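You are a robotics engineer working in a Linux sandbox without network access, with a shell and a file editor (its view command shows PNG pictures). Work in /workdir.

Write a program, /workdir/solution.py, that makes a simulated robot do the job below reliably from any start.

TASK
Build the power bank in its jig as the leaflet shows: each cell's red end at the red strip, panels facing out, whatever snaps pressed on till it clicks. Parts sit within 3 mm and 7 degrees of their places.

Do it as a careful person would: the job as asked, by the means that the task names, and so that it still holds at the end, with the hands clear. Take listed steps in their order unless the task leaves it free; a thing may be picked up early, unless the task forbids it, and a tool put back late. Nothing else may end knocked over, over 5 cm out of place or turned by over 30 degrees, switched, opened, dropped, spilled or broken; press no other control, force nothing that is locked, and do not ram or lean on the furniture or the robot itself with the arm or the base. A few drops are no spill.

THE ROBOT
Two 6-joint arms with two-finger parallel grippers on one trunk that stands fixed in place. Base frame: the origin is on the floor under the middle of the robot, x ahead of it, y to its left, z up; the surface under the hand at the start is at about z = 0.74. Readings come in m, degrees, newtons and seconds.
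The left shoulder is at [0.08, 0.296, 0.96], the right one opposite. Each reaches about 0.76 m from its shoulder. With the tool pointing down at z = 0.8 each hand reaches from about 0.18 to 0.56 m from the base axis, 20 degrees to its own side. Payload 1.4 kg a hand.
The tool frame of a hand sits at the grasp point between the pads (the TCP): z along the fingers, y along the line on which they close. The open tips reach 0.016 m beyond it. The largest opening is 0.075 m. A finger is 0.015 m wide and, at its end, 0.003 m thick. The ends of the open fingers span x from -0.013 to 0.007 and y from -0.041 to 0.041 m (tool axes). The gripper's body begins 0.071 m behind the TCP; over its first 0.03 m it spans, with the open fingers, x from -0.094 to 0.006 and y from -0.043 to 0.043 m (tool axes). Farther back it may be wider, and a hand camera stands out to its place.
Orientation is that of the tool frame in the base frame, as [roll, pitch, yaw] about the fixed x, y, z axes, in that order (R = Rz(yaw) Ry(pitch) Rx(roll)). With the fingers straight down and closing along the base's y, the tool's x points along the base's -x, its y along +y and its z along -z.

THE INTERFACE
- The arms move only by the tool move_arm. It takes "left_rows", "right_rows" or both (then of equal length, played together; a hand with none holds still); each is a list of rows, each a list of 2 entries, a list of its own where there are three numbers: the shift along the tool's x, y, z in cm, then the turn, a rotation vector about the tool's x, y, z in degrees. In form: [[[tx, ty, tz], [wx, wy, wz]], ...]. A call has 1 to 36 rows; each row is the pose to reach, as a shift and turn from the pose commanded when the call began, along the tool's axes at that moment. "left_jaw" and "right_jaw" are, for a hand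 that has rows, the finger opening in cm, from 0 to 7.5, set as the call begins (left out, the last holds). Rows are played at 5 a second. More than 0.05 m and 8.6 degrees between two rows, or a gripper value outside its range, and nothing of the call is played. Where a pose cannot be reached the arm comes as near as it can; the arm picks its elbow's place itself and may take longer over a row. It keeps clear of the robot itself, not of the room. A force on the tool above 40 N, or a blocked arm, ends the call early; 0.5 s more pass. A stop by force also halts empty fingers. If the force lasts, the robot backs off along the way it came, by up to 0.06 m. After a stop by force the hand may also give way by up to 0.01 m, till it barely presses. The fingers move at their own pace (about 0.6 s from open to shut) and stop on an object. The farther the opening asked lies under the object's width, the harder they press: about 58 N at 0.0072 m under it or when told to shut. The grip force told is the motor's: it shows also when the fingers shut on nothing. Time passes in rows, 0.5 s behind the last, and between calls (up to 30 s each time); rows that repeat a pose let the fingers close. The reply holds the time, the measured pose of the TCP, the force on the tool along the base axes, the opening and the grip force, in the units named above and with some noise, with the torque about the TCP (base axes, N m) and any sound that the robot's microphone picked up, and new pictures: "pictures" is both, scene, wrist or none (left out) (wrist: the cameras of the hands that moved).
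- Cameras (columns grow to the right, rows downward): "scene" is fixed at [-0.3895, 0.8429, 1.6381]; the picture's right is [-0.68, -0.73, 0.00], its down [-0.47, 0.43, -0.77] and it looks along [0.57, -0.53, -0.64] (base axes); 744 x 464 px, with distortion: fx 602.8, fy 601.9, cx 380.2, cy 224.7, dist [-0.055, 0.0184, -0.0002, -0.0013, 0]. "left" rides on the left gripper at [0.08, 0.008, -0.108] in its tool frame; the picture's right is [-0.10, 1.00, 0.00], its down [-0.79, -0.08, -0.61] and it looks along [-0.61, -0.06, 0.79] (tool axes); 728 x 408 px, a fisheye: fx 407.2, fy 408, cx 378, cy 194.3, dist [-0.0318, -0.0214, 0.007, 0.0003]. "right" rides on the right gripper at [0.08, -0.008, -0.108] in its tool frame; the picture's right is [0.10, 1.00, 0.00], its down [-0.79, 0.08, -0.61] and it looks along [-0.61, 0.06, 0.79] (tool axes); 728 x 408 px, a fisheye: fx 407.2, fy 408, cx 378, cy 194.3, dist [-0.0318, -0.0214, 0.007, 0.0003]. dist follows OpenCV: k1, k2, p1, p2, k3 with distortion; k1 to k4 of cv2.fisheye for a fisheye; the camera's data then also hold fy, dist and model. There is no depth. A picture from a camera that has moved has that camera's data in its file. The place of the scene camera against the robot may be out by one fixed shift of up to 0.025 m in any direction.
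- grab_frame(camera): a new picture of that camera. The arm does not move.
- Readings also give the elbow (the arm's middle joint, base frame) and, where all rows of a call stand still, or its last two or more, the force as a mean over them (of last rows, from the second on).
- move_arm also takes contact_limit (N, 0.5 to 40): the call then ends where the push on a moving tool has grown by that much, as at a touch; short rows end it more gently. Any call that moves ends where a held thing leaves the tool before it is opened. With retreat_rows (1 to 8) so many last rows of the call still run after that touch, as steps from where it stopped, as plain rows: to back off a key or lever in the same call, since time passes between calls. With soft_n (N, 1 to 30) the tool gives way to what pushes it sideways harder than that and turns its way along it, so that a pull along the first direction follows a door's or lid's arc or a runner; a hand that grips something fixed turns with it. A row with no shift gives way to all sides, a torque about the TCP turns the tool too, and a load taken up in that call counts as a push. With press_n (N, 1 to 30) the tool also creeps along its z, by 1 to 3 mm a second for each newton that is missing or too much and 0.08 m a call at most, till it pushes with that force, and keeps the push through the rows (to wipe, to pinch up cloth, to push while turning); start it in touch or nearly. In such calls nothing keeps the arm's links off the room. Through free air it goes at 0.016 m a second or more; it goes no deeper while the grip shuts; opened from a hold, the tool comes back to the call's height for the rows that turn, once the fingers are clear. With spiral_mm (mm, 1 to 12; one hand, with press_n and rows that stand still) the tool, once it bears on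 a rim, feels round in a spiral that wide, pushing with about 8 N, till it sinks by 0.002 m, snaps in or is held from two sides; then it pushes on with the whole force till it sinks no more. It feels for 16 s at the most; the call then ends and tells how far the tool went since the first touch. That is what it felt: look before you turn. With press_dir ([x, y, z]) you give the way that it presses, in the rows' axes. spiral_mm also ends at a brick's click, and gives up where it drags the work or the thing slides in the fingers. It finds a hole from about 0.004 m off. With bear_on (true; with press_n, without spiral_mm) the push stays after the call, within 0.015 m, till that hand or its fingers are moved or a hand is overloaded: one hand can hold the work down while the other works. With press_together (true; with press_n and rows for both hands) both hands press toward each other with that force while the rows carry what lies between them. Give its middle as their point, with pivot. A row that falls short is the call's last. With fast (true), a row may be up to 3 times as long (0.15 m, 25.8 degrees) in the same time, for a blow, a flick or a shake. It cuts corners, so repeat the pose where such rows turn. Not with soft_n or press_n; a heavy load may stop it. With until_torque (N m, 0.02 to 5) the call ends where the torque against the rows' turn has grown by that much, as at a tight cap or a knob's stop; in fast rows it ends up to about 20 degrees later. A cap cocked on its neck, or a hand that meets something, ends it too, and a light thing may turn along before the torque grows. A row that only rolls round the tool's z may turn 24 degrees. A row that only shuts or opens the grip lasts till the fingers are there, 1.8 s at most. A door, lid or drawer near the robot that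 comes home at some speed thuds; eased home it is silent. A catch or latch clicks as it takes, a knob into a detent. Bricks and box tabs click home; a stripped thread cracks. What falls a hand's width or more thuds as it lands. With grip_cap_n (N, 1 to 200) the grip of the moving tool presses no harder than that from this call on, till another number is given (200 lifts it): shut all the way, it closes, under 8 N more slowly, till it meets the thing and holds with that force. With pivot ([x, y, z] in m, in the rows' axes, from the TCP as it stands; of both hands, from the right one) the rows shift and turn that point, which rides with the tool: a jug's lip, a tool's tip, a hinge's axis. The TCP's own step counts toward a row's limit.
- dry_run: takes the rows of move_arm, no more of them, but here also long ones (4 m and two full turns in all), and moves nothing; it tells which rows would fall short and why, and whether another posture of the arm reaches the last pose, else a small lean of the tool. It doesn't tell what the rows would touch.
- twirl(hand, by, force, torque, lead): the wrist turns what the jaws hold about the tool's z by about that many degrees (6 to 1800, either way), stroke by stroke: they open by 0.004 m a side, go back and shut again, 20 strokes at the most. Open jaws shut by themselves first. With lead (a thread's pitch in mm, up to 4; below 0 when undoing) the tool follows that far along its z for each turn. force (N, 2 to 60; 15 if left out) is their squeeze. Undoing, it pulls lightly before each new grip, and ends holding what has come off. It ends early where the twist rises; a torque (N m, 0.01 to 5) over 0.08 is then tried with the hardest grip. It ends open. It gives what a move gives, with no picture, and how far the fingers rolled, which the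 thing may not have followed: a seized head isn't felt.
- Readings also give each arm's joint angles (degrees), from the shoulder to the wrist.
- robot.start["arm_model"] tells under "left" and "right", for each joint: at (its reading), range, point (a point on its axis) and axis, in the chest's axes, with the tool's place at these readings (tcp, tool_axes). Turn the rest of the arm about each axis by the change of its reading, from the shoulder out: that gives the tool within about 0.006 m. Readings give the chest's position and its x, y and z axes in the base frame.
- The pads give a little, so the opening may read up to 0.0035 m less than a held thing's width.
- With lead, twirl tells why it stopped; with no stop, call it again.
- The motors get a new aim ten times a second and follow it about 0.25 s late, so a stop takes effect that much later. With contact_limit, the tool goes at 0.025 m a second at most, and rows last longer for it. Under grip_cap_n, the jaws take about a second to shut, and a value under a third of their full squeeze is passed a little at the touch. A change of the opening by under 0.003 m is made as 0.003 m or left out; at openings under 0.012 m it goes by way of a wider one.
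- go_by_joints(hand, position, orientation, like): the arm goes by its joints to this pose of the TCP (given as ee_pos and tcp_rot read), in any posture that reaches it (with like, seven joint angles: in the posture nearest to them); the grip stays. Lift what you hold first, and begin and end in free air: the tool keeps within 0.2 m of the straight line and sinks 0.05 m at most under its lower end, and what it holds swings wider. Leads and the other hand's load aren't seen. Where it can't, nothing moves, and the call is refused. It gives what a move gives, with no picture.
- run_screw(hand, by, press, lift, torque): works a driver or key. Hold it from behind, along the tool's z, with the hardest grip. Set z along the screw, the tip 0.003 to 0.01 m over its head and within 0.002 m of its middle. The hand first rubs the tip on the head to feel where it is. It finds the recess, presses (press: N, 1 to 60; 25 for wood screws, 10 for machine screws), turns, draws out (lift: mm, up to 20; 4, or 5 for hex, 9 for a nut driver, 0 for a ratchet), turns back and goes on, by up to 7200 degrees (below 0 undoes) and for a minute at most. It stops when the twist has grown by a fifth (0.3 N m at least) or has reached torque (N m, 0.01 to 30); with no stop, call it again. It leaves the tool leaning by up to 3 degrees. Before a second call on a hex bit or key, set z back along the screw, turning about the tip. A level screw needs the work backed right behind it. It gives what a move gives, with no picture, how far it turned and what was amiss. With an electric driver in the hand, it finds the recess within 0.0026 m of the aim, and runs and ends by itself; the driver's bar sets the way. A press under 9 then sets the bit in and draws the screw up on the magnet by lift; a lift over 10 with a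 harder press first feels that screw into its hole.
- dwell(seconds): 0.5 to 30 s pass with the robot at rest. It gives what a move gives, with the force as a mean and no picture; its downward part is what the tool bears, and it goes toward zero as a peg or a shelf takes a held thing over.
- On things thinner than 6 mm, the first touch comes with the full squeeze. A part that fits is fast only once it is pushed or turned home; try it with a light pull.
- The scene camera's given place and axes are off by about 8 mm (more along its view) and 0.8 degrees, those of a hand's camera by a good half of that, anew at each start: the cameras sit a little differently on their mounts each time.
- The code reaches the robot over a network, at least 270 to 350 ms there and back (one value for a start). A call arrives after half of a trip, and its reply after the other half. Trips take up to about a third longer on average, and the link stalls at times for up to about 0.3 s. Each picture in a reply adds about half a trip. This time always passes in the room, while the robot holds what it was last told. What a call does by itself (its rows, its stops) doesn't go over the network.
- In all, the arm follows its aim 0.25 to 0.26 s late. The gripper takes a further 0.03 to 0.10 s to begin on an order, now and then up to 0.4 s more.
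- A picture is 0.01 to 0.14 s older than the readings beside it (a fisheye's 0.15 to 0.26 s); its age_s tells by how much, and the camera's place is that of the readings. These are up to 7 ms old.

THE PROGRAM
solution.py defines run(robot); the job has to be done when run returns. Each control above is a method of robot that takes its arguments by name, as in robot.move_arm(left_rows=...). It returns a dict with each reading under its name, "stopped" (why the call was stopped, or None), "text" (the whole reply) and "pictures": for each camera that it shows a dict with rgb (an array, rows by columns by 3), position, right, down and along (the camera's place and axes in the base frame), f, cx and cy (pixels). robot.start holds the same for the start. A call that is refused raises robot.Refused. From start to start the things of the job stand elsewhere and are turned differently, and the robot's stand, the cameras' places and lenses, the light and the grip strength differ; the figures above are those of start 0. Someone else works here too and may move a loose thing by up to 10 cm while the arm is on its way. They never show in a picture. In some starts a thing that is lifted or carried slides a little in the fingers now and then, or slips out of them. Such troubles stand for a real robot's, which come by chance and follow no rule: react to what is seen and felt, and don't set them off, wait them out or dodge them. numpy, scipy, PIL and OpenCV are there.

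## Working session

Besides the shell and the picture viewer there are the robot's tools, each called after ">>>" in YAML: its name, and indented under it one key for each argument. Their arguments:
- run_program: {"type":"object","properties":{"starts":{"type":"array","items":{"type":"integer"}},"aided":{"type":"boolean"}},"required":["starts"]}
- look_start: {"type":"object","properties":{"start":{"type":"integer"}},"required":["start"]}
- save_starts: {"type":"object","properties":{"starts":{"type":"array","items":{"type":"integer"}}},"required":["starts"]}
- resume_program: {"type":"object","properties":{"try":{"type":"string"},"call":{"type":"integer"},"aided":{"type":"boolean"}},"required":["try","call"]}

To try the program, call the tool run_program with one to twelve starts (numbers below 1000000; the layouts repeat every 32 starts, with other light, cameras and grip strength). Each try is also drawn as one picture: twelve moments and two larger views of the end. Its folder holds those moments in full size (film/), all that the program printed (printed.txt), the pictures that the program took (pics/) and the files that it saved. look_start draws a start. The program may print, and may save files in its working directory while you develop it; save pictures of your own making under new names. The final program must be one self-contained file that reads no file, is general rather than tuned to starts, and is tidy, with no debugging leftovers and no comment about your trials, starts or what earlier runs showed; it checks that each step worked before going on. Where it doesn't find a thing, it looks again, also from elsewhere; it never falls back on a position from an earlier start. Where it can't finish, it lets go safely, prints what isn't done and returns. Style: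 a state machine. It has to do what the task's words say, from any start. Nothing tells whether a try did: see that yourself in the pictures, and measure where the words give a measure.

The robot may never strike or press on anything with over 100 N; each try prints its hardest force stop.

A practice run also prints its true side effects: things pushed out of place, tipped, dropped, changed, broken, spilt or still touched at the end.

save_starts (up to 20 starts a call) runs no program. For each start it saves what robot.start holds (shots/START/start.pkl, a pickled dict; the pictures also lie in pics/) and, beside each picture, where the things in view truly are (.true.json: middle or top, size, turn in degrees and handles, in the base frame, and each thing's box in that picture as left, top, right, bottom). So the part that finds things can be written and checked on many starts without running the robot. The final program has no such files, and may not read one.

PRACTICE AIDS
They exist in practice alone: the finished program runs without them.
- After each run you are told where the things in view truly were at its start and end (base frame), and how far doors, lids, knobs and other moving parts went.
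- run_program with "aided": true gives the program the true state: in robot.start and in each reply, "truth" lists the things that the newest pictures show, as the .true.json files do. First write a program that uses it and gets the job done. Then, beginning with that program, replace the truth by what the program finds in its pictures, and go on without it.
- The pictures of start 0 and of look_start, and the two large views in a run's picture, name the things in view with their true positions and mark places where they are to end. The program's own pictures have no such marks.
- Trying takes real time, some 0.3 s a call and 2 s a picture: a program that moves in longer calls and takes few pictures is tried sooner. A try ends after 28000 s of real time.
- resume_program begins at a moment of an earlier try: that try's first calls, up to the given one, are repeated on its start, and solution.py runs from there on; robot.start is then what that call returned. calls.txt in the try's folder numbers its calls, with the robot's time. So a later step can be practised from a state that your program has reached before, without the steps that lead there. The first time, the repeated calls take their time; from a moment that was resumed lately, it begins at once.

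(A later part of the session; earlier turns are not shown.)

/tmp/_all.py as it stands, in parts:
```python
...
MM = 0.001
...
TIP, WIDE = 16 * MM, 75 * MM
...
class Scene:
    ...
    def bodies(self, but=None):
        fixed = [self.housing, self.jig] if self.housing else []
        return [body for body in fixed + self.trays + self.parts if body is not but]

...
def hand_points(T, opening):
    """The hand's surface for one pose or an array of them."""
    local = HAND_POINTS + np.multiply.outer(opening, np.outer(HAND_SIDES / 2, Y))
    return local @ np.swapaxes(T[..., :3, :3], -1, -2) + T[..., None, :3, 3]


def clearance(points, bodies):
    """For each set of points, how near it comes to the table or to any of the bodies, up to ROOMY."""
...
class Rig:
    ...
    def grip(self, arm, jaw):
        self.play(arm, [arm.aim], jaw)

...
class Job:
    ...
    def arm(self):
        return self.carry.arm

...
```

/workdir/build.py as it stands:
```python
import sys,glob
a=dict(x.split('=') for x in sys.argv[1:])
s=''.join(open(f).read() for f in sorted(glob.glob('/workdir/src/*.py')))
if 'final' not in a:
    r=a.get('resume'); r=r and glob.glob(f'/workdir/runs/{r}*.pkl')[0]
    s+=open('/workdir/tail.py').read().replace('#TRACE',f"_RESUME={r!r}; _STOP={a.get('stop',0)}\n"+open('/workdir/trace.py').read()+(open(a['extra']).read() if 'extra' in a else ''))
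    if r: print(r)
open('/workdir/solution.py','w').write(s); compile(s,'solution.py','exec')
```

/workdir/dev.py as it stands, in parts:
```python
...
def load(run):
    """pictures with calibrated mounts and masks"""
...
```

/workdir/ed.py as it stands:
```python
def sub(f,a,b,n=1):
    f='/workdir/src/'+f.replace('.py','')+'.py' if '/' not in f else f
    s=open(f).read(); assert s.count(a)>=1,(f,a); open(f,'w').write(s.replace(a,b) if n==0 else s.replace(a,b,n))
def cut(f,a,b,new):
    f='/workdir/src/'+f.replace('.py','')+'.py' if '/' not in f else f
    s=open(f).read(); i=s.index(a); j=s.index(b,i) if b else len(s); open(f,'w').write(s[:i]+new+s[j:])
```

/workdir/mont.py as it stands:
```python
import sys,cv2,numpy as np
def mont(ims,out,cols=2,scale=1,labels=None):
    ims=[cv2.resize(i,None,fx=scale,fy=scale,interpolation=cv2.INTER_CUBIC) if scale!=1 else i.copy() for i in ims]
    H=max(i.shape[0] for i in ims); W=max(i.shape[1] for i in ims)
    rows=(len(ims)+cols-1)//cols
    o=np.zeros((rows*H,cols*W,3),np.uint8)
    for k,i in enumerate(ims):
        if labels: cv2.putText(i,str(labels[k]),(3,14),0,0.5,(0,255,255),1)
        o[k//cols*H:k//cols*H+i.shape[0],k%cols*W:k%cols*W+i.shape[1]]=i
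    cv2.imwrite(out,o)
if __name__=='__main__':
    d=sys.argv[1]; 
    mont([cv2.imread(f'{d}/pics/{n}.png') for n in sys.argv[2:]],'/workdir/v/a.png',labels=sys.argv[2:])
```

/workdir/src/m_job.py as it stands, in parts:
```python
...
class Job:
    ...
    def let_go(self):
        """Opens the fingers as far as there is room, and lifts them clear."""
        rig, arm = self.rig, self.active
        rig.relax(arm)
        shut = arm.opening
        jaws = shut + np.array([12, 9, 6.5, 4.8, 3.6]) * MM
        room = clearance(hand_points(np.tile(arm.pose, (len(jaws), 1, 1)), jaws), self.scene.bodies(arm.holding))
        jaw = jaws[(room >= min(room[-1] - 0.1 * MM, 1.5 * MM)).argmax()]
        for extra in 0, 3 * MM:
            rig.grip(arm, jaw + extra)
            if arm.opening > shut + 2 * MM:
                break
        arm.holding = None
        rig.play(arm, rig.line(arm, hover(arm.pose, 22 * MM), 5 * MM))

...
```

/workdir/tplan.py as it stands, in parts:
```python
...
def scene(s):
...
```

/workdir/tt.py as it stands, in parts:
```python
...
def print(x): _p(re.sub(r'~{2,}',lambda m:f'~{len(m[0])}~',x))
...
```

>>> run_program:
  starts: [7,16,2,21]
  aided: true

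```text
start 7: the program ran to its end; ended at 566 s after 220 calls; force stops 0; side effects: none; picture: runs/027_start7/film.png
truly, at the start (base frame, m): black contact strip middle [0.636, 0.441, 0.757], turned -91.0 degrees; red contact strip middle [0.682, 0.44, 0.757], turned -91.0 degrees; white lamp panel middle [0.451, -0.077, 0.76], turned -85.0 degrees; orange port panel middle [0.456, -0.127, 0.76], turned -85.0 degrees; green circuit board middle [0.462, -0.191, 0.761], turned -85.0 degrees; green cell middle [0.341, 0.608, 0.749], turned -174.0 degrees; green cell middle [0.563, 0.514, 0.758], turned -91.0 degrees; green cell middle [0.512, 0.468, 0.755], turned -99.0 degrees; green cell middle [0.514, 0.409, 0.756], turned 100.0 degrees; green cell middle [0.561, 0.37, 0.758], turned -91.0 degrees; green cell middle [0.458, 0.309, 0.749], turned 42.0 degrees; charge display middle [0.319, 0.108, 0.747], turned 89.0 degrees; yellow cell bar middle [0.537, -0.189, 0.758], turned -85.0 degrees; yellow cell bar middle [0.585, -0.185, 0.758], turned -85.0 degrees; power bank lid middle [0.639, 0.106, 0.762], turned -93.0 degrees; red lamp button middle [0.769, -0.232, 0.745], turned 24.0 degrees
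truly, at the end (base frame, m): black contact strip middle [0.636, 0.441, 0.757], turned -91.0 degrees; red contact strip middle [0.682, 0.44, 0.757], turned -91.0 degrees; white lamp panel middle [0.451, -0.077, 0.76], turned -85.0 degrees; orange port panel middle [0.456, -0.127, 0.76], turned -85.0 degrees; green circuit board middle [0.523, 0.06, 0.758], turned -89.0 degrees; green cell middle [0.341, 0.608, 0.749], turned -174.0 degrees; green cell middle [0.563, 0.514, 0.758], turned -91.0 degrees; green cell middle [0.512, 0.418, 0.755], turned 79.0 degrees; green cell middle [0.458, 0.309, 0.749], turned 42.0 degrees; yellow cell bar middle [0.537, -0.189, 0.758], turned -85.0 degrees; yellow cell bar middle [0.585, -0.185, 0.758], turned -85.0 degrees; power bank lid middle [0.522, 0.139, 0.782], turned -90.0 degrees; red lamp button middle [0.744, -0.232, 0.745], turned 154.0 degrees
Not done: button

start 16: the program ran to its end; ended at 509 s after 223 calls; force stops 0; side effects: none; picture: runs/027_start16/film.png
truly, at the start (base frame, m): black contact strip middle [0.534, 0.298, 0.757], turned -88.0 degrees; red contact strip middle [0.58, 0.299, 0.757], turned -88.0 degrees; white lamp panel middle [0.394, -0.198, 0.76], turned -78.0 degrees; orange port panel middle [0.405, -0.247, 0.76], turned -78.0 degrees; green circuit board middle [0.418, -0.31, 0.761], turned -78.0 degrees; green cell middle [0.226, 0.366, 0.749], turned 65.0 degrees; green cell middle [0.458, 0.368, 0.758], turned -88.0 degrees; green cell middle [0.519, 0.302, 0.757], turned -6.0 degrees; green cell middle [0.402, 0.271, 0.754], turned -90.0 degrees; green cell middle [0.486, 0.198, 0.757], turned -107.0 degrees; green cell middle [0.314, 0.162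, 0.749], turned -92.0 degrees; charge display middle [0.422, -0.473, 0.747], turned -49.0 degrees; yellow cell bar middle [0.493, -0.3, 0.758], turned -78.0 degrees; yellow cell bar middle [0.54, -0.289, 0.758], turned -78.0 degrees; power bank lid middle [0.578, -0.01, 0.762], turned -82.0 degrees; red lamp button middle [0.228, -0.404, 0.745], turned 31.0 degrees
truly, at the end (base frame, m): black contact strip middle [0.534, 0.298, 0.757], turned -88.0 degrees; red contact strip middle [0.58, 0.299, 0.757], turned -88.0 degrees; white lamp panel middle [0.394, -0.198, 0.76], turned -78.0 degrees; orange port panel middle [0.405, -0.247, 0.76], turned -78.0 degrees; green circuit board middle [0.423, -0.09, 0.758], turned -89.0 degrees; green cell middle [0.226, 0.366, 0.749], turned 65.0 degrees; green cell middle [0.423, 0.063, 0.758], turned -90.0 degrees; green cell middle [0.519, 0.302, 0.757], turned -6.0 degrees; green cell middle [0.423, 0.041, 0.758], turned -90.0 degrees; green cell middle [0.486, 0.198, 0.757], turned -107.0 degrees; green cell middle [0.314, 0.162, 0.749], turned -92.0 degrees; charge display middle [0.423, -0.081, 0.764], turned 90.0 degrees; yellow cell bar middle [0.493, -0.3, 0.758], turned -78.0 degrees; yellow cell bar middle [0.54, -0.289, 0.758], turned -78.0 degrees; power bank lid middle [0.423, -0.01, 0.782], turned -90.0 degrees; kit board middle [0.472, -0.304, 0.748], turned -78.0 degrees
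The power bank is built.

start 2: the program ran to its end; ended at 870 s after 326 calls; force stops 0; side effects: pb shell was pushed out of place; pb shell was dropped, not set down; picture: runs/027_start2/film.png
truly, at the start (base frame, m): black contact strip middle [0.54, 0.352, 0.757], turned -91.0 degrees; red contact strip middle [0.586, 0.351, 0.757], turned -91.0 degrees; white lamp panel middle [0.537, -0.148, 0.76], turned -105.0 degrees; orange port panel middle [0.524, -0.196, 0.76], turned -105.0 degrees; green circuit board middle [0.506, -0.259, 0.761], turned -105.0 degrees; green cell middle [0.494, 0.558, 0.749], turned 0.0 degrees; green cell middle [0.265, 0.402, 0.749], turned 97.0 degrees; green cell middle [0.358, 0.4, 0.749], turned 162.0 degrees; green cell middle [0.49, 0.35, 0.757], turned -122.0 degrees; green cell middle [0.329, 0.306, 0.749], turned 125.0 degrees; green cell middle [0.421, 0.172, 0.749], turned -92.0 degrees; charge display middle [0.543, -0.408, 0.755], turned -7.0 degrees; yellow cell bar middle [0.578, -0.283, 0.758], turned -105.0 degrees; yellow cell bar middle [0.624, -0.296, 0.758], turned -105.0 degrees; power bank lid middle [0.598, 0.048, 0.762], turned -86.0 degrees; red lamp button middle [0.655, -0.328, 0.747], turned 75.0 degrees
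truly, at the end (base frame, m): black contact strip middle [0.54, 0.352, 0.757], turned -91.0 degrees; red contact strip middle [0.586, 0.351, 0.757], turned -91.0 degrees; white lamp panel middle [0.537, -0.148, 0.76], turned -105.0 degrees; orange port panel middle [0.524, -0.196, 0.76], turned -105.0 degrees; green circuit board middle [0.432, -0.005, 0.751], turned -53.0 degrees; green cell middle [0.547, 0.58, 0.749], turned -81.0 degrees; green cell middle [0.208, 0.528, 0.752], turned 35.0 degrees; green cell middle [0.358, 0.4, 0.749], turned 162.0 degrees; green cell middle [0.189, 0.515, 0.752], turned 35.0 degrees; green cell middle [0.329, 0.306, 0.749], turned 125.0 degrees; green cell middle [0.421, 0.172, 0.749], turned -92.0 degrees; charge display middle [0.543, -0.408, 0.755], turned -7.0 degrees; yellow cell bar middle [0.578, -0.283, 0.758], turned -105.0 degrees; yellow cell bar middle [0.624, -0.296, 0.758], turned -105.0 degrees; power bank lid middle [0.598, 0.048, 0.762], turned -86.0 degrees; red lamp button middle [0.655, -0.328, 0.747], turned 75.0 degrees
Not done: circuit board, display, lid, button

start 21: the program ran to its end; ended at 546 s after 238 calls; force stops 0; side effects: none; picture: runs/027_start21/film.png
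truly, at the start (base frame, m): black contact strip middle [0.591, 0.406, 0.757], turned -91.0 degrees; red contact strip middle [0.637, 0.405, 0.757], turned -91.0 degrees; white lamp panel middle [0.459, -0.148, 0.76], turned -95.0 degrees; orange port panel middle [0.455, -0.197, 0.76], turned -95.0 degrees; green circuit board middle [0.449, -0.262, 0.761], turned -95.0 degrees; green cell middle [0.429, 0.483, 0.749], turned 56.0 degrees; green cell middle [0.279, 0.456, 0.749], turned 12.0 degrees; green cell middle [0.528, 0.439, 0.76], turned 103.0 degrees; green cell middle [0.417, 0.232, 0.749], turned 138.0 degrees; green cell middle [0.459, 0.292, 0.754], turned 85.0 degrees; green cell middle [0.5, 0.251, 0.749], turned 86.0 degrees; charge display middle [0.571, -0.092, 0.747], turned 61.0 degrees; yellow cell bar middle [0.524, -0.274, 0.758], turned -95.0 degrees; yellow cell bar middle [0.572, -0.278, 0.758], turned -95.0 degrees; power bank lid middle [0.739, 0.043, 0.762], turned -92.0 degrees; red lamp button middle [0.352, 0.125, 0.745], turned 81.0 degrees
truly, at the end (base frame, m): black contact strip middle [0.591, 0.406, 0.757], turned -91.0 degrees; red contact strip middle [0.637, 0.405, 0.757], turned -91.0 degrees; white lamp panel middle [0.459, -0.148, 0.76], turned -95.0 degrees; orange port panel middle [0.455, -0.197, 0.76], turned -95.0 degrees; green circuit board middle [0.521, 0.009, 0.758], turned -90.0 degrees; green cell middle [0.528, 0.439, 0.76], turned 103.0 degrees; green cell middle [0.417, 0.232, 0.749], turned 138.0 degrees; green cell middle [0.459, 0.292, 0.754], turned 85.0 degrees; green cell middle [0.5, 0.251, 0.749], turned 86.0 degrees; yellow cell bar middle [0.524, -0.274, 0.758], turned -95.0 degrees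; yellow cell bar middle [0.572, -0.278, 0.758], turned -95.0 degrees; power bank lid middle [0.521, 0.089, 0.782], turned -90.0 degrees; red lamp button middle [0.522, 0.167, 0.783], turned 54.0 degrees; cell board middle [0.571, 0.406, 0.747], turned -91.0 degrees; kit board middle [0.503, -0.272, 0.748], turned -95.0 degrees
The power bank is built.
```

```bash
cd /workdir; cat tt.py; python3 tt.py 027_start{7,16,2,21} | cut -c1-260
```

```text
import sys,re,glob
_p=print
def print(x): _p(re.sub(r'~{2,}',lambda m:f'~{len(m[0])}~',x))
V='-v' in sys.argv; last=None
for pat in sys.argv[1:]:
  for d in sorted(glob.glob('/workdir/runs/'+pat+('' if 'start' in pat else '*'))):
    print('== '+d.split('/')[-1]); o=''
    for l in open(d+'/trace.txt'):
        w=l.split(); n=w[0]; k=w[1]
        if k=='rub': last=w
        if k=='hop': last=None
        if k in('fit','settle','reexamine','PLAN','grip','gauge','landed'): continue
        if k=='inspect': o+=f'{n}{w[2][:7]} {w[3][0]} {w[4]} {"D " if w[5]!="final" else ""}{w[6]} {w[7]}: '
        elif k=='hop': o+=f'{w[5]},{w[6]},{w[10]}/{w[11]} ' if w[10]!=w[11] else f'{w[5]},{w[6]},{w[7]} '
        elif k=='rub': o+=f'~{w[7]},{w[8]},{w[9]} ' if V else '~'
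        elif k=='rubbed': o+=f'{last[7]},{last[8]},{last[12]}/{last[13]} ' if last and not V else ''; o+='IN ' if w[2]=='True' else 'OUT '; last=None
        elif k=='TRUE': o+='<'+' '.join(w[6:])+'> '
        elif k=='measure': o+='' if w[2]=='True' else 'm? '
        elif k=='press': o+=('SNAP ' if w[2]=='True' else f'nosnap({w[3][0]},{w[4]}) ')
        elif k=='in_seat': o+=f'see{w[2]}[{" ".join(w[5:8])}] '
        elif k=='END':
            if w[2]=='tap': o+=f'{w[3]}{"" if w[4]=="done" else "?"} '
            else: print(o+w[4]+' '+w[5]); o=''
        elif k=='!!' and l.strip().endswith('heard: snap'): o+='s '
        elif l.split(None,1)[1].startswith('** insert -> bring'): o+='| '
        else: print(o+re.sub(r'\(est.*','',' '.join(w))[:150]); o=''
    if o: print(o)
== 027_start7
[24] overview 518.6 140.0 740.0 trays 2 missing ['display'] 53s
[26]cell l c0.8 r1 p17: -0.5,-0.8,8.3 ~-0.7,-1.9,5.7/5.7 IN open t=110
[46]cell l c1.0 r0 p13: 0.5,0.8,7.5 ~0.9,0.6,5.8/5.8 IN open t=151
s SNAP cell s SNAP cell [87]circuit r c2.9 r0 p35: 1.3,0.6,-0.1 ~1.1,-0.1,-0.1/-0.2 IN see0.43[0.3 0.3 0.6] done t=228
[107] ** plan -> search setbacks 1.0 true 521 60 758 y-90 t0 
[120] ** search -> plan setbacks 1.0 true 521 60 758 y-90 t0 
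[122]display l c0.7 r0 p15: 0.2,0.0,0.6 s SNAP done t=330
[145]lid l c1.6 r-20 p-7: m? m? 0.1,1.4,0.5/-0.6 ~-0.3,1.6,-0.3/-1.0 IN s SNAP done t=384
[169] ** plan -> draw_near setbacks 0.0 true 769 -232 745 y24 t0 
[180] ** draw_near -> plan setbacks 1.0 true 769 -232 745 y24 t0 
[180] ** plan -> draw_near setbacks 1.0 true 769 -232 745 y24 t0 
[183] ** draw_near -> search setbacks 2.0
[185] ** search -> plan setbacks 2.0
[185] ** plan -> draw_near setbacks 2.0 true 769 -232 745 y24 t0 
[196] ** draw_near -> plan setbacks 3.0 true 758 -240 747 y-84 t90 
[196] ** plan -> draw_near setbacks 3.0 true 758 -240 747 y-84 t90 
[198] ** draw_near -> search setbacks 4.0
[200] ** search -> plan setbacks 4.0
[200] ** plan -> draw_near setbacks 4.0 true 758 -240 747 y-84 t90 
[215] ** draw_near -> plan setbacks 5.0 true 744 -232 745 y154 t180 
[219] ** inspect -> give_up setbacks 6.0
[219] ** give_up -> finish setbacks 6.0
== 027_start16
[24] overview 418.5 -9.9 740.0 trays 2 missing [] 40s
[26]cell l c0.8 r1 p-1: -0.3,0.3,9.4 ~-2.3,-0.1,5.6/5.6 IN open t=111
[49]cell l c0.7 r0 p8: 0.1,0.3,9.0 ~-1.2,-0.1,5.8/5.8 IN open t=146
s SNAP cell s SNAP cell [83]circuit r c0.3 r0 p0: 2.2,-0.6,4.2/4.4 ~7~0.1,-2.7,-0.6/-0.7 IN see0.46[0.1 -0.7 -0.3] done t=230
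[114]display r c8.0 D r0 p0: [129]display l c5.0 D r0 p-30: [143]display r c0.5 r0 p8: -0.7,0.4,0.9/1.0 s SNAP done t=382
[162]lid r c1.6 r-20 p13: m? m? -1.9,1.2,-1.2/-0.1 ~-1.3,1.8,-0.9/-0.9 IN s SNAP done t=432
[191]button r c0.7 r0 p-7: 4.6,-0.5,2.7 ~7~0.8,-1.9,-0.1/-0.1 IN open t=488
s SNAP button 
== 027_start2
[25] overview 469.1 39.7 740.0 trays 2 missing [] 38s
[29] ** inspect -> search setbacks 1.0
[31] ** search -> plan setbacks 1.0
[33]cell l c1.1 r-5 p5: 0.2,-0.8,7.9 ~0.8,-1.6,5.1/5.1 IN open t=120
[52]cell l c3.4 r-1 p-1: 0.7,0.3,9.2 ~-0.4,-2.3,4.1/4.1 IN open t=171
s SNAP cell s SNAP cell [90]circuit r c0.3 r0 p0: m? m? m? m? 1.4,-0.1,-1.2/-1.3 ~2.7,-3.1,-7.6/-8.1 IN see0.58[4.2 -2.3 -8.1] see0.46[3.8 -0.5 -8.7] [120] ** check -> plan setbacks 1.0 true 469 -44 751 y-89 t0 
[120] ** plan -> draw_near setbacks 1.0 true 469 -44 751 y-89 t0 
[134] ** draw_near -> plan setbacks 2.0 true 432 -5 751 y-53 t0 
[138] !! heard: thud
[139] ** inspect -> search setbacks 3.0
[201] ** search -> plan setbacks 3.0
[201] ** plan -> search setbacks 4.0
[263] ** search -> plan setbacks 4.0
[263] ** plan -> search setbacks 5.0
[325] ** search -> plan setbacks 5.0
[325] ** plan -> give_up setbacks 6.0
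[325] ** give_up -> finish setbacks 6.0
== 027_start21
[25] overview 519.0 89.9 740.0 trays 2 missing ['display'] 52s
[27]cell l c0.8 r0 p6: -0.1,0.3,7.8 ~-1.4,-1.0,5.0/5.0 IN open t=104
[46]cell l c0.8 r0 p6: 1.0,-0.1,7.8 ~1.2,-1.4,4.8/4.8 IN open t=140
s SNAP cell s SNAP cell [82]circuit r c1.8 r0 p-14: 1.8,1.4,0.9/1.0 ~2.3,0.8,-1.0/-0.9 IN see0.55[-0.4 0.3 0.2] done t=208
[101] ** plan -> search setbacks 1.0 true 521 11 758 y-91 t0 
[106] ** search -> plan setbacks 1.0 true 521 11 758 y-91 t0 
[113]display r c8.4 D r0 p30: [135]display r c2.4 r0 p38: -0.3,0.1,0.7/1.0 s SNAP done t=368
[157]lid l c9.3 r-45 p0: [169] ** take -> put_aside setbacks 0.5 true 699 47 772 y-92 t3 
[169] ** put_aside -> put_down setbacks 0.5 true 699 47 772 y-92 t3 
[177]lid l c1.8 r5 p-21: m? m? 0.4,2.2,0.4/-1.4 ~-0.3,1.2,-1.3/-2.7 IN s SNAP done t=474
[207] ** inspect -> search setbacks 1.0
[209] ** search -> plan setbacks 1.0
[211]button l c0.6 r0 p0: 3.2,1.4,3.4 ~2.4,-0.9,-0.1/-0.1 IN open t=528
s SNAP button 
```

```bash
cd /workdir && sed -n '/^\[5[0-9]\]/,/^\[10[0-9]\]/p' runs/027_start2/trace.txt | cut -c1-200 | head -90; cat show.py | head -30
```

```text
[50] END release cell open t=120
[50] PLAN cell left c3.4 final r1 p0 at 0 0 13 open 75.0 t=120 1s
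[52]   reexamine 0.68 1.00 d 4.2 -3.6 -1.7 -1.6 1.0 -0.1 
[52]   reexamine 0.69 1.00 d 4.3 -3.6 -2.0 -2.1 1.1 -0.3 
[52] inspect cell left c3.4 final r-1 p-1 at 0 0 13 open 75.0 true 265 402 749 y97 t0 (est 266.4 404.7 749.3) 1s
[56]   settle 0.9 1.0 0.2 bias 2.5 0.2 -1.3
[58]   settle -0.4 -0.2 0.7 bias 0.1 -1.3 -0.4
[59]   grip 0.0 -> 64.1 F 56.9
[61]     fit part 0.66 n81 d 0.2 -0.3 0.9 -0.1 -0.0 -0.0
[61]    gauge d 0.2 -0.3 0.9 -0.1 -0.0 -0.0 true 264 401 793 y97 t0 (est 265.9 403.4 793.9)
[64]     fit part 0.63 n81 d 0.3 -0.4 0.7 -0.1 -0.0 -0.0
[64]    gauge d -0.0 0.0 -0.0 -0.0 -0.0 0.0 
[64]     fit housing 0.64 n900 d 0.2 -0.6 -0.8 0.2 0.1 -0.2
[64]   measure True -0.5 0.9 35.6 -0.3 -0.3 0.6 true 473 93 795 y-90 t2 (est 470.1 90.7 793.2)
[65]   settle 0.1 -0.4 -1.6 bias 0.1 -0.3 -1.3
[66]     fit part 0.52 n80 d 0.1 -0.4 0.7 -0.1 -0.0 0.0
[66]    gauge d -0.1 -0.0 -0.1 -0.0 0.0 0.0 
[66]     fit housing 0.62 n900 d -0.3 -0.3 0.0 0.3 0.2 -0.2
[66]   measure True -0.0 -0.3 24.2 -0.4 -0.1 0.3 true 472 92 784 y-90 t2 (est 469.1 90.6 782.4)
[67]   hop 0.0 0.0 -> 0.7 0.3 9.2 0.1 ends 9.2 9.2 F [0.0, -0.1, 0.0]
[68]   rub 0.7 0.3 0.0 0.0 -> -0.4 -2.3 4.1 0.2 ends 4.1 4.1 F [0.0, 0.6, -1.0]
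[68]   rubbed True
[70]   grip 76.1 -> 67.8 F 0.0
[71] END release cell open t=171
[73]     fit housing 0.62 n900 d -1.3 -1.0 4.6 0.2 -2.3 -0.9
[76]   settle -0.1 1.2 -3.2 bias -0.2 3.0 -7.8
[78]    !! heard: snap
[78]   press True left p1
[79] END tap cell done t=184
[81]     fit housing 0.56 n900 d -0.2 -2.0 4.3 0.2 -2.1 -1.1
[84]   settle -1.8 1.2 -2.2 bias 1.3 -0.7 3.5
[86]    !! heard: snap
[86]   press True left p1
[87] END tap cell done t=197
[87] PLAN circuit_board right c0.3 final r0 p0 at 9 0 15 open 42.4 t=197 0s
[90]     fit tray 0.51 n483 d -0.5 1.4 0.4 0.1 -0.3 -0.0
[90]   reexamine 0.56 0.76 d 0.5 0.9 0.4 0.5 -0.7 0.6 
[90] inspect circuit_board right c0.3 final r0 p0 at 9 0 15 open 42.4 true 506 -259 761 y-105 t0 (est 504.9 -259.4 760.7) 1s
[93]   settle 0.9 0.3 0.4 bias -0.9 0.7 -4.0
[98]   settle 0.0 -0.1 1.6 bias -1.5 -0.4 -1.0
[99]   grip 0.0 -> 32.5 F 56.6
[101]     fit part 0.38 n347 d -1.7 0.0 -0.9 -0.1 1.0 -0.1
import sys,cv2,numpy as np,glob,pickle,os
from mont import mont
def picfiles(run):
    """call number -> file"""
    L=pickle.load(open(f'/workdir/runs/{run}/log.pkl','rb')); F=sorted(f for f in glob.glob(f'/workdir/runs/{run}/pics/*.png') if not os.path.basename(f).startswith('000'))
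    off=0
    try: off=int(open(f'/workdir/runs/{run}/off.txt').read())
    except Exception: pass
    C=[n+1+off for n,(_,_,r) in enumerate(L) for c in r['pictures']]
    return dict(zip(C,F[-len(C):])),len(C),len(F)
if __name__=='__main__':
    ims=[]; crop=(100,660,40,408); s=1.0; cols=3
    for a in sys.argv[1:]:
        if a.startswith('crop='): crop=eval(a[5:]); continue
        if a.startswith('s='): s=float(a[2:]); continue
        if a.startswith('cols='): cols=int(a[5:]); continue
        run,calls=a.split(':'); P,n,m=picfiles(run)
        if n!=m: print('mismatch',n,m)
        for c in calls.split(','):
            k=min(P,key=lambda k:abs(k-int(c))); im=cv2.imread(P[k])[::-1,::-1][crop[2]:crop[3],crop[0]:crop[1]]
            im=cv2.resize(im,None,fx=s,fy=s,interpolation=cv2.INTER_CUBIC); cv2.putText(im,f'{run[4:]}:{k}',(4,14),0,.5,(255,255,255),1); ims.append(im)
    while len(ims)%cols and len(ims)>cols: ims.append(ims[0]*0)
    cv2.imwrite('/workdir/v/a.png',np.vstack([np.hstack(ims[i:i+cols]) for i in range(0,len(ims),cols)]))
```

View /workdir/runs/027_start2/film.png

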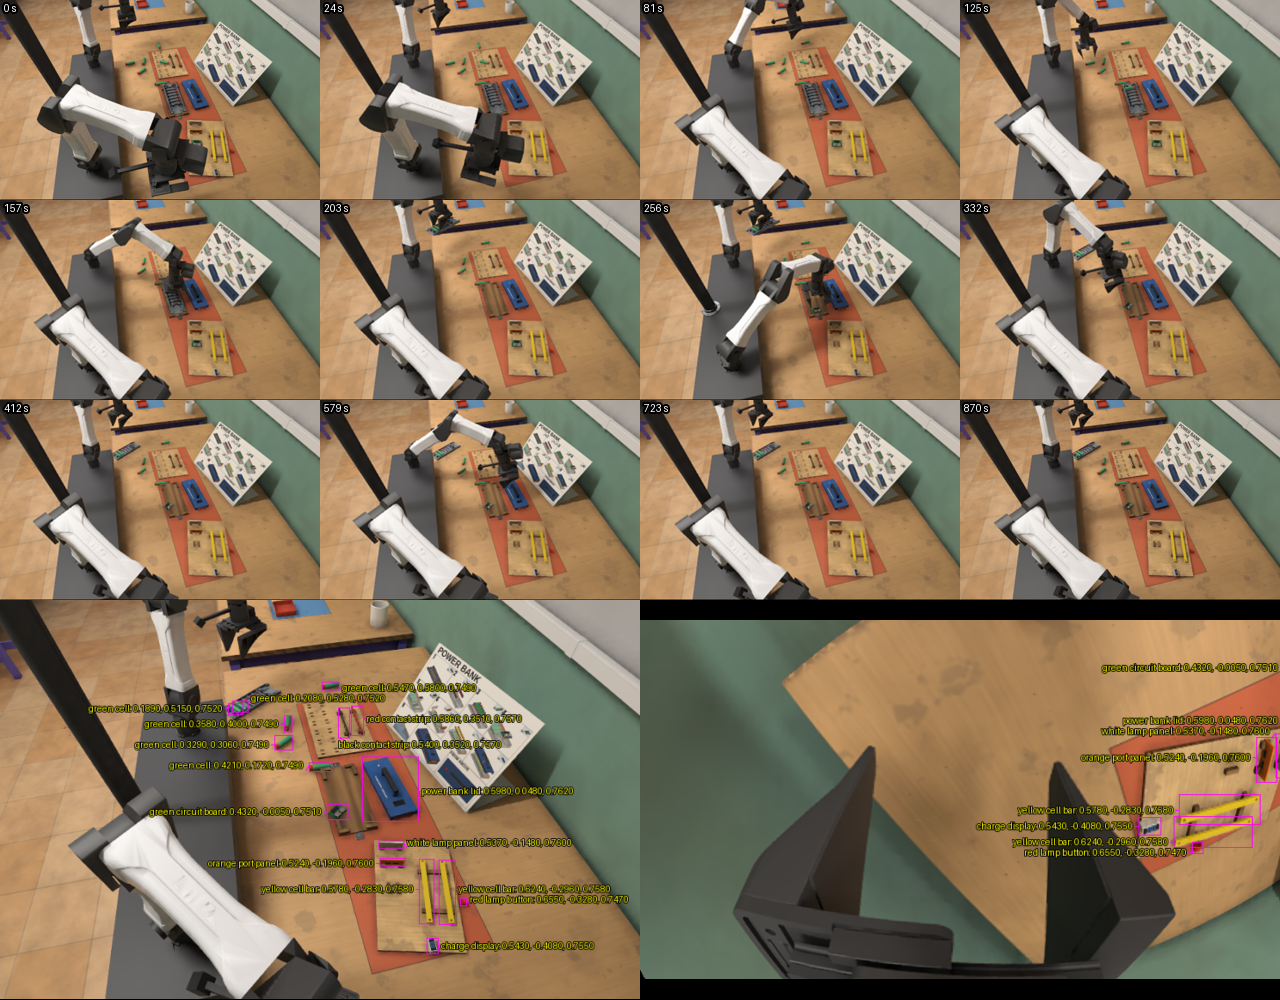

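```bash
cd /workdir && python3 show.py s=0.9 cols=2 027_start2:66,73,81,138 && python3 - <<'E'
import pickle
L=pickle.load(open('/workdir/runs/027_start2/log.pkl','rb'))
for n in range(67,91):
    name,k,r=L[n-1]; print(n,name,{a:round(b,1) for a,b in k.items() if 'jaw' in a},r['left_ee_pos'],r['left_width'],r['left_gripper_force'],r['left_contact_force'],r['t'])
E
```

```text
67 move_arm {} [0.4733, 0.0847, 0.78] 0.0641 57.3 [0.0, -0.1, 0.0] 160.4
68 move_arm {} [0.4709, 0.0858, 0.7748] 0.0641 56.8 [0.0, 0.6, -1.0] 161.7
69 move_arm {} [0.4712, 0.0858, 0.7752] 0.0641 56.8 [1.4, -1.1, 0.5] 162.7
70 move_arm {'left_jaw': 7.5} [0.4725, 0.0856, 0.7751] 0.0678 0.0 [0.5, 0.1, -0.7] 168.7
71 move_arm {} [0.4692, 0.0877, 0.7855] 0.0678 0.0 [-5.4, 2.8, -2.0] 170.6
72 move_arm {'left_jaw': 0} [0.473, 0.1055, 0.8048] 0.0641 56.2 [1.0, -0.2, 1.5] 172.3
73 move_arm {} [0.4729, 0.1056, 0.8049] 0.0641 56.6 [-0.4, 0.6, 0.1] 173.3
74 move_arm {} [0.4729, 0.1057, 0.7941] 0.0641 56.5 [-1.1, -1.3, 2.3] 175.3
75 move_arm {} [0.473, 0.1059, 0.7939] 0.0641 56.6 [-0.2, -1.0, 1.9] 176.3
76 move_arm {} [0.473, 0.1059, 0.794] 0.0641 56.5 [1.3, -1.8, 4.6] 177.4
77 move_arm {} [0.4731, 0.1059, 0.7932] 0.0641 56.6 [0.7, -1.6, 6.7] 179.3
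78 move_arm {} [0.4731, 0.1038, 0.7941] 0.0641 56.8 [6.0, -2.7, 1.2] 182.6
79 move_arm {} [0.471, 0.1041, 0.8] 0.0641 56.5 [4.5, -2.5, -1.6] 184.1
80 move_arm {'left_jaw': 0} [0.4741, 0.0841, 0.8064] 0.0641 56.5 [2.4, -1.6, -0.3] 185.7
81 move_arm {} [0.474, 0.0845, 0.8063] 0.0641 56.6 [-0.2, 0.6, 0.4] 186.8
82 move_arm {} [0.4702, 0.0871, 0.7899] 0.0641 56.5 [8.1, -5.6, -0.5] 188.6
83 move_arm {} [0.4703, 0.0871, 0.7903] 0.0641 56.5 [-4.8, 3.2, -1.1] 189.6
84 move_arm {} [0.4737, 0.0849, 0.7957] 0.0641 56.1 [-2.9, 1.1, -0.4] 190.7
85 move_arm {} [0.4735, 0.0852, 0.7836] 0.0641 56.8 [-0.6, 0.2, -0.1] 192.6
86 move_arm {} [0.4711, 0.0855, 0.7797] 0.0641 56.6 [-3.3, 3.2, 0.2] 195.8
87 move_arm {} [0.4686, 0.0879, 0.7964] 0.0641 56.5 [-0.3, 0.8, -2.9] 197.4
88 move_arm {} [0.218, 0.522, 0.9671] 0.0641 56.7 [0.6, 2.2, 0.1] 203.2
89 move_arm {'right_jaw': 7.5} [0.2179, 0.5219, 0.9671] 0.0641 56.6 [1.7, 0.1, -1.8] 208.2
90 move_arm {} [0.2179, 0.5219, 0.9671] 0.0641 57.0 [0.5, 0.8, -1.9] 209.3
```

View /workdir/v/a.png

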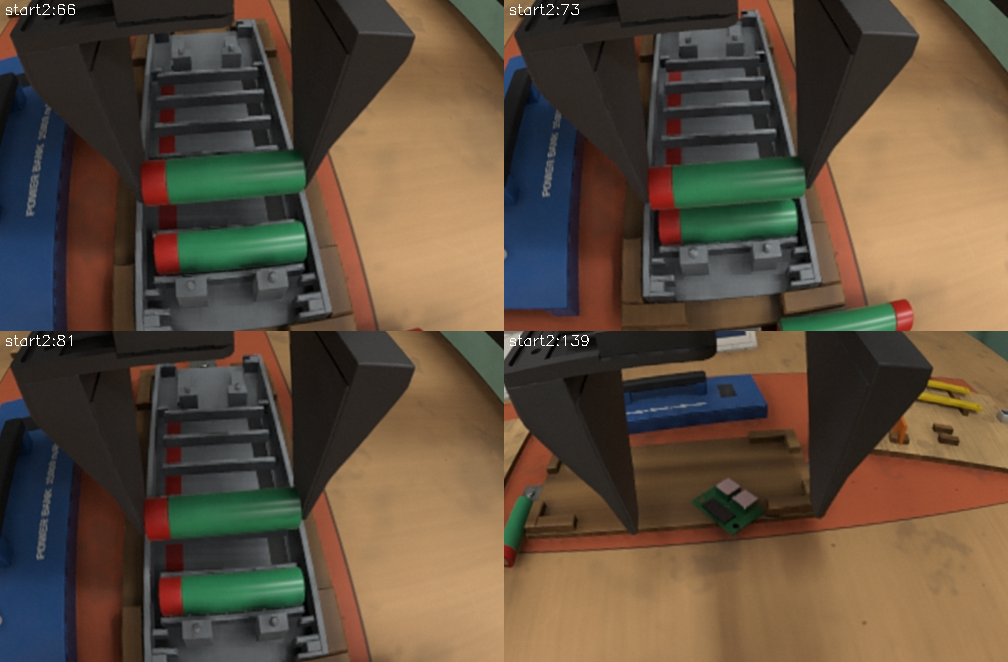

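```bash
cd /workdir && cat > /tmp/e2.py <<'E'
from ed import *
sub('m_job','''        jaws = shut + np.array([12, 9, 6.5, 4.8, 3.6]) * MM
        room = clearance(hand_points(np.tile(arm.pose, (len(jaws), 1, 1)), jaws), self.scene.bodies(arm.holding))
        jaw = jaws[(room >= min(room[-1] - 0.1 * MM, 1.5 * MM)).argmax()]
        for extra in 0, 3 * MM:
            rig.grip(arm, jaw + extra)
            if arm.opening > shut + 2 * MM:
                break
''','''        jaws = np.minimum(shut + np.array([3.6, 4.8, 6.5, 9, 12]) * MM, WIDE)
        room = clearance(hand_points(np.tile(arm.pose, (len(jaws), 1, 1)), jaws), self.scene.bodies(arm.holding))
        jaw = jaws[np.minimum.accumulate(room) >= min(room[0] - 0.1 * MM, 1.5 * MM)][-1]
        for jaw in jaw, jaw + 3 * MM:
            rig.grip(arm, jaw)
            if arm.opening > shut + 2 * MM:
                break
        if shut + 2 * MM < arm.opening < jaw - 2.5 * MM:
            rig.grip(arm, arm.opening - 0.5 * MM)
''')
E
PYTHONPATH=/workdir python3 /tmp/e2.py; python3 build.py; python3 - <<'E'
import pickle,glob,numpy as np
# how far does the opening lag the asked jaw on opening?
for run in sorted(glob.glob('/workdir/runs/021_start*'))[:6]+sorted(glob.glob('/workdir/runs/027_start*')):
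    L=pickle.load(open(run+'/log.pkl','rb')); o=[]
    for i,(name,k,r) in enumerate(L):
        for h in 'left','right':
            if k.get(h+'_jaw',0)>0 and len(k[h+'_rows'])==1 and i and L[i-1][2][h+'_gripper_force']>20:
                o.append(f"{L[i-1][2][h+'_width']*1e3:.0f}>{k[h+'_jaw']*10:.1f}:{r[h+'_width']*1e3-k[h+'_jaw']*10:.1f}")
    print(run[-12:],' '.join(o))
E
grep -n "" runs/027_start7/trace.txt | sed -n '/^[0-9]*:\[169\]/,$p' | cut -d: -f2- | cut -c1-200; python3 show.py s=0.8 cols=3 027_start7:172,183,187,198,203,217
```

```text
/021_start10 2>14.4:0.2 2>14.4:0.2 17>23.2:-0.5 17>23.5:0.5 17>20.3:0.5 22>32.0:0.4 17>20.3:0.5 17>21.5:0.4 65>75.0:-0.2 17>20.6:0.2 32>44.4:-0.1 26>37.9:-0.1 3>15.0:-0.1 3>15.0:-0.1 11>22.8:-0.1 11>22.8:-0.1 14>25.5:-0.1 13>25.2:0.2 14>25.5:-0.1
/021_start11 3>14.6:0.0 3>14.6:0.0 17>28.9:0.0 17>20.5:0.3 17>20.5:0.3 17>20.5:0.3 17>23.4:0.5 17>25.6:-4.3 32>44.5:0.0 32>44.5:0.0 32>44.5:0.0 26>38.0:0.0 3>6.5:-0.8 3>6.5:-0.5 11>22.7:-0.1 11>22.9:0.0 13>25.3:-0.1 0>28.7:0.4 0>28.7:0.4
/021_start12 3>14.6:-0.1 3>14.6:-0.1 17>20.4:0.5 17>20.4:0.5 17>20.4:-0.4 17>20.4:0.5 17>20.4:-0.4 17>28.8:-0.1 17>20.4:0.5 32>44.2:-0.1 26>37.8:0.2 3>14.9:-0.1 3>14.9:-0.1 11>22.7:-0.1 11>22.7:-0.1 13>25.3:0.2 14>25.6:-0.1
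/021_start14 2>14.4:0.1 2>14.4:0.1 17>21.5:0.3 17>20.3:0.6 17>20.5:0.4 17>20.5:0.4 17>28.9:-0.1 17>20.5:0.4 17>29.2:-0.2 17>20.5:0.4 32>44.3:0.1 26>38.0:-0.2 26>38.0:0.1 3>14.9:0.1 3>14.9:0.1 11>20.0:-0.2 11>23.0:-0.1 13>25.2:0.1 14>25.6:0.1
/021_start15 3>14.6:-0.2 3>14.6:-0.2 17>29.0:-0.2 17>20.6:0.2 17>20.6:0.2 17>20.6:0.2 17>23.5:0.5 17>28.6:0.2 17>20.2:-0.4 32>44.3:0.2 26>37.9:-0.1 25>37.3:0.1 26>37.6:0.2
/021_start16 2>14.4:0.0 2>14.4:0.0 17>28.8:0.0 17>20.4:0.4 17>23.3:-0.5 17>20.4:-0.6 17>20.4:0.4
/027_start16 17>28.8:0.0 17>20.4:-0.6 32>44.4:0.0 26>37.8:-0.0 26>37.8:-0.0 26>37.8:-0.0 13>25.2:0.0 14>25.6:0.0
s/027_start2 17>21.6:0.2 64>75.0:-7.2 32>37.3:0.2
/027_start21 17>28.7:0.1 17>20.5:0.4 33>39.1:0.3 26>37.9:0.1 26>37.9:0.1 17>29.3:-0.1 13>25.3:0.1 14>25.7:-0.1
s/027_start7 17>29.0:-0.2 17>20.2:-0.4 32>44.3:-0.1 26>37.9:-0.1 13>25.4:-0.1
[169] END release lid done t=384
[169] ** plan -> draw_near setbacks 0.0 true 769 -232 745 y24 t0 (est 765.3 -236.3 746.7)
[172]   reexamine 0.42 1.00 d 0.4 -2.2 6.5 6.1 0.9 0.3 
[172]   reexamine 0.51 1.00 d 1.7 -4.2 7.0 2.7 7.1 0.0 
[172]   reexamine 0.71 1.00 d 3.3 -2.9 -2.8 -1.0 -1.2 -0.0 
[172]   reexamine 0.32 1.00 d 0.0 0.0 0.0 0.0 0.0 0.0 
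[172]   reexamine 0.43 1.00 d -2.3 2.8 -2.3 -15.7 4.9 -0.2 
[172]   reexamine 0.41 1.00 d -1.7 2.5 -0.9 2.4 8.7 0.0 
[172]   reexamine 0.52 1.00 d -0.8 1.2 0.1 -6.6 -7.6 0.1 
[172]   reexamine 0.51 1.00 d -1.0 1.3 0.7 12.8 -6.9 -0.1 
[172]   reexamine 0.37 1.00 d 0.0 0.0 0.0 0.0 0.0 0.0 
[172]   reexamine 0.49 1.00 d 3.4 -1.6 -4.8 -20.1 19.5 0.3 
[172]   reexamine 0.51 1.00 d 3.4 0.1 -5.1 -2.1 18.8 -0.0 
[172]   reexamine 0.50 1.00 d 3.4 1.8 -4.8 16.3 19.3 -0.1 
[172]   reexamine 0.71 1.00 d 0.9 -0.6 -0.8 -0.1 -0.1 -0.0 
[175]   settle -0.2 -0.2 -2.0 bias -1.4 -0.7 -5.5
[180] ** draw_near -> plan setbacks 1.0 true 769 -232 745 y24 t0 (est 735.6 -215.6 745.1)
[180] ** plan -> draw_near setbacks 1.0 true 769 -232 745 y24 t0 (est 735.6 -215.6 745.1)
[183]   reexamine 0.00 1.00 d 0.0 0.0 0.0 0.0 0.0 0.0 
[183]   reexamine 0.00 1.00 d 0.0 0.0 0.0 0.0 0.0 0.0 
[183]   reexamine 0.00 1.00 d 0.0 0.0 0.0 0.0 0.0 0.0 
[183]   reexamine 0.00 1.00 d 0.0 0.0 0.0 0.0 0.0 0.0 
[183]   reexamine 0.00 1.00 d 0.0 0.0 0.0 0.0 0.0 0.0 
[183]   reexamine 0.00 1.00 d 0.0 0.0 0.0 0.0 0.0 0.0 
[183]   reexamine 0.00 1.00 d 0.0 0.0 0.0 0.0 0.0 0.0 
[183]   reexamine 0.00 1.00 d 0.0 0.0 0.0 0.0 0.0 0.0 
[183]   reexamine 0.00 1.00 d 0.0 0.0 0.0 0.0 0.0 0.0 
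[183]   reexamine 0.00 1.00 d 0.0 0.0 0.0 0.0 0.0 0.0 
[183]   reexamine 0.00 1.00 d 0.0 0.0 0.0 0.0 0.0 0.0 
[183]   reexamine 0.00 1.00 d 0.0 0.0 0.0 0.0 0.0 0.0 
[183] ** draw_near -> search setbacks 2.0 
[185] ** search -> plan setbacks 2.0 
[185] ** plan -> draw_near setbacks 2.0 true 769 -232 745 y24 t0 (est 768.0 -235.3 745.0)
[187]   reexamine 0.64 1.00 d -2.4 -0.0 -0.8 0.1 -0.7 -14.9 
[187]   reexamine 0.66 1.00 d -2.9 0.1 -1.2 0.8 -1.9 -0.6 
[187]   reexamine 0.66 1.00 d 0.4 0.3 -0.4 -2.0 0.6 0.0 
[187]   reexamine 0.30 1.00 d 0.0 0.0 0.0 0.0 0.0 0.0 
[187]   reexamine 0.50 1.00 d 1.5 0.6 1.8 -21.4 -14.8 -0.1 
[187]   reexamine 0.51 1.00 d 1.5 0.0 1.9 -2.2 -14.1 -0.0 
[187]   reexamine 0.50 1.00 d 1.5 -0.6 1.8 16.5 -14.3 0.2 
[187]   reexamine 0.32 1.00 d 0.0 0.0 0.0 0.0 0.0 0.0 
[187]   reexamine 0.39 1.00 d -1.3 2.0 -1.4 -12.1 6.8 -0.2 
[187]   reexamine 0.41 1.00 d -2.7 4.4 -1.2 4.7 7.0 0.0 
[187]   reexamine 0.48 1.00 d -2.6 4.0 0.7 -6.4 -10.1 0.2 
[187]   reexamine 0.48 1.00 d -1.7 2.3 1.4 11.0 -9.1 -0.0 
[191]   settle -0.1 0.1 0.8 bias -0.7 -0.0 -3.6
[196] ** draw_near -> plan setbacks 3.0 true 758 -240 747 y-84 t90 (est 733.7 -219.2 745.0)
[196] ** plan -> draw_near setbacks 3.0 true 758 -240 747 y-84 t90 (est 733.7 -219.2 745.0)
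[198]   reexamine 0.00 1.00 d 0.0 0.0 0.0 0.0 0.0 0.0 
[198]   reexamine 0.00 1.00 d 0.0 0.0 0.0 0.0 0.0 0.0 
[198]   reexamine 0.00 1.00 d 0.0 0.0 0.0 0.0 0.0 0.0 
[198]   reexamine 0.00 1.00 d 0.0 0.0 0.0 0.0 0.0 0.0 
[198]   reexamine 0.00 1.00 d 0.0 0.0 0.0 0.0 0.0 0.0 
[198]   reexamine 0.00 1.00 d 0.0 0.0 0.0 0.0 0.0 0.0 
[198]   reexamine 0.00 1.00 d 0.0 0.0 0.0 0.0 0.0 0.0 
[198]   reexamine 0.00 1.00 d 0.0 0.0 0.0 0.0 0.0 0.0 
[198]   reexamine 0.00 1.00 d 0.0 0.0 0.0 0.0 0.0 0.0 
[198]   reexamine 0.00 1.00 d 0.0 0.0 0.0 0.0 0.0 0.0 
[198]   reexamine 0.00 1.00 d 0.0 0.0 0.0 0.0 0.0 0.0 
[198]   reexamine 0.00 1.00 d 0.0 0.0 0.0 0.0 0.0 0.0 
[198] ** draw_near -> search setbacks 4.0 
[200] ** search -> plan setbacks 4.0 
[200] ** plan -> draw_near setbacks 4.0 true 758 -240 747 y-84 t90 (est 757.6 -240.4 746.4)
[202]   reexamine 0.39 1.00 d 0.4 1.3 -0.6 6.1 6.2 0.1 
[202]   reexamine 0.45 1.00 d 0.1 0.6 -0.4 19.1 0.0 0.3 
[202]   reexamine 0.40 1.00 d -0.1 -0.2 0.2 -15.7 -13.8 0.2 
[202]   reexamine 0.38 1.00 d -0.5 0.1 -0.3 -6.9 -3.0 -0.0 
[202]   reexamine 0.38 1.00 d 0.0 0.0 0.0 0.0 0.0 0.0 
[202]   reexamine 0.29 1.00 d 0.0 0.0 0.0 0.0 0.0 0.0 
[202]   reexamine 0.34 1.00 d 0.0 0.0 0.0 0.0 0.0 0.0 
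[202]   reexamine 0.36 1.00 d 0.0 0.0 0.0 0.0 0.0 0.0 
[202]   reexamine 0.34 1.00 d 0.0 0.0 0.0 0.0 0.0 0.0 
[202]   reexamine 0.25 1.00 d 0.0 0.0 0.0 0.0 0.0 0.0 
[202]   reexamine 0.30 1.00 d 0.0 0.0 0.0 0.0 0.0 0.0 
[202]   reexamine 0.43 1.00 d -0.7 0.2 0.4 -26.4 3.3 -0.0 
[206]   settle -0.4 -0.1 -1.8 bias -0.1 0.6 1.3
[215] ** draw_near -> plan setbacks 5.0 true 744 -232 745 y154 t180 (est 680.0 -199.7 747.2)
[215] PLAN button right c5.0 DETOUR r-4 p41 at -5 0 15 open 28.7 t=544 5s
[217]   reexamine 0.00 1.00 d 0.0 0.0 0.0 0.0 0.0 0.0 
[217]   reexamine 0.00 1.00 d 0.0 0.0 0.0 0.0 0.0 0.0 
[217]   reexamine 0.00 1.00 d 0.0 0.0 0.0 0.0 0.0 0.0 
[217]   reexamine 0.00 1.00 d 0.0 0.0 0.0 0.0 0.0 0.0 
[217]   reexamine 0.00 1.00 d 0.0 0.0 0.0 0.0 0.0 0.0 
[217]   reexamine 0.00 1.00 d 0.0 0.0 0.0 0.0 0.0 0.0 
[217]   reexamine 0.00 1.00 d 0.0 0.0 0.0 0.0 0.0 0.0 
[217]   reexamine 0.00 1.00 d 0.0 0.0 0.0 0.0 0.0 0.0 
[217]   reexamine 0.00 1.00 d 0.0 0.0 0.0 0.0 0.0 0.0 
[217]   reexamine 0.00 1.00 d 0.0 0.0 0.0 0.0 0.0 0.0 
[217]   reexamine 0.00 1.00 d 0.0 0.0 0.0 0.0 0.0 0.0 
[217]   reexamine 0.00 1.00 d 0.0 0.0 0.0 0.0 0.0 0.0 
[219]   reexamine 0.00 1.00 d 0.0 0.0 0.0 0.0 0.0 0.0 
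[219]   reexamine 0.00 1.00 d 0.0 0.0 0.0 0.0 0.0 0.0 
[219]   reexamine 0.00 1.00 d 0.0 0.0 0.0 0.0 0.0 0.0 
[219]   reexamine 0.00 1.00 d 0.0 0.0 0.0 0.0 0.0 0.0 
[219]   reexamine 0.00 1.00 d 0.0 0.0 0.0 0.0 0.0 0.0 
[219]   reexamine 0.00 1.00 d 0.0 0.0 0.0 0.0 0.0 0.0 
[219]   reexamine 0.00 1.00 d 0.0 0.0 0.0 0.0 0.0 0.0 
[219]   reexamine 0.00 1.00 d 0.0 0.0 0.0 0.0 0.0 0.0 
[219]   reexamine 0.00 1.00 d 0.0 0.0 0.0 0.0 0.0 0.0 
[219]   reexamine 0.00 1.00 d 0.0 0.0 0.0 0.0 0.0 0.0 
[219]   reexamine 0.00 1.00 d 0.0 0.0 0.0 0.0 0.0 0.0 
[219]   reexamine 0.00 1.00 d 0.0 0.0 0.0 0.0 0.0 0.0 
[219] ** inspect -> give_up setbacks 6.0 
[219] ** give_up -> finish setbacks 6.0 
```

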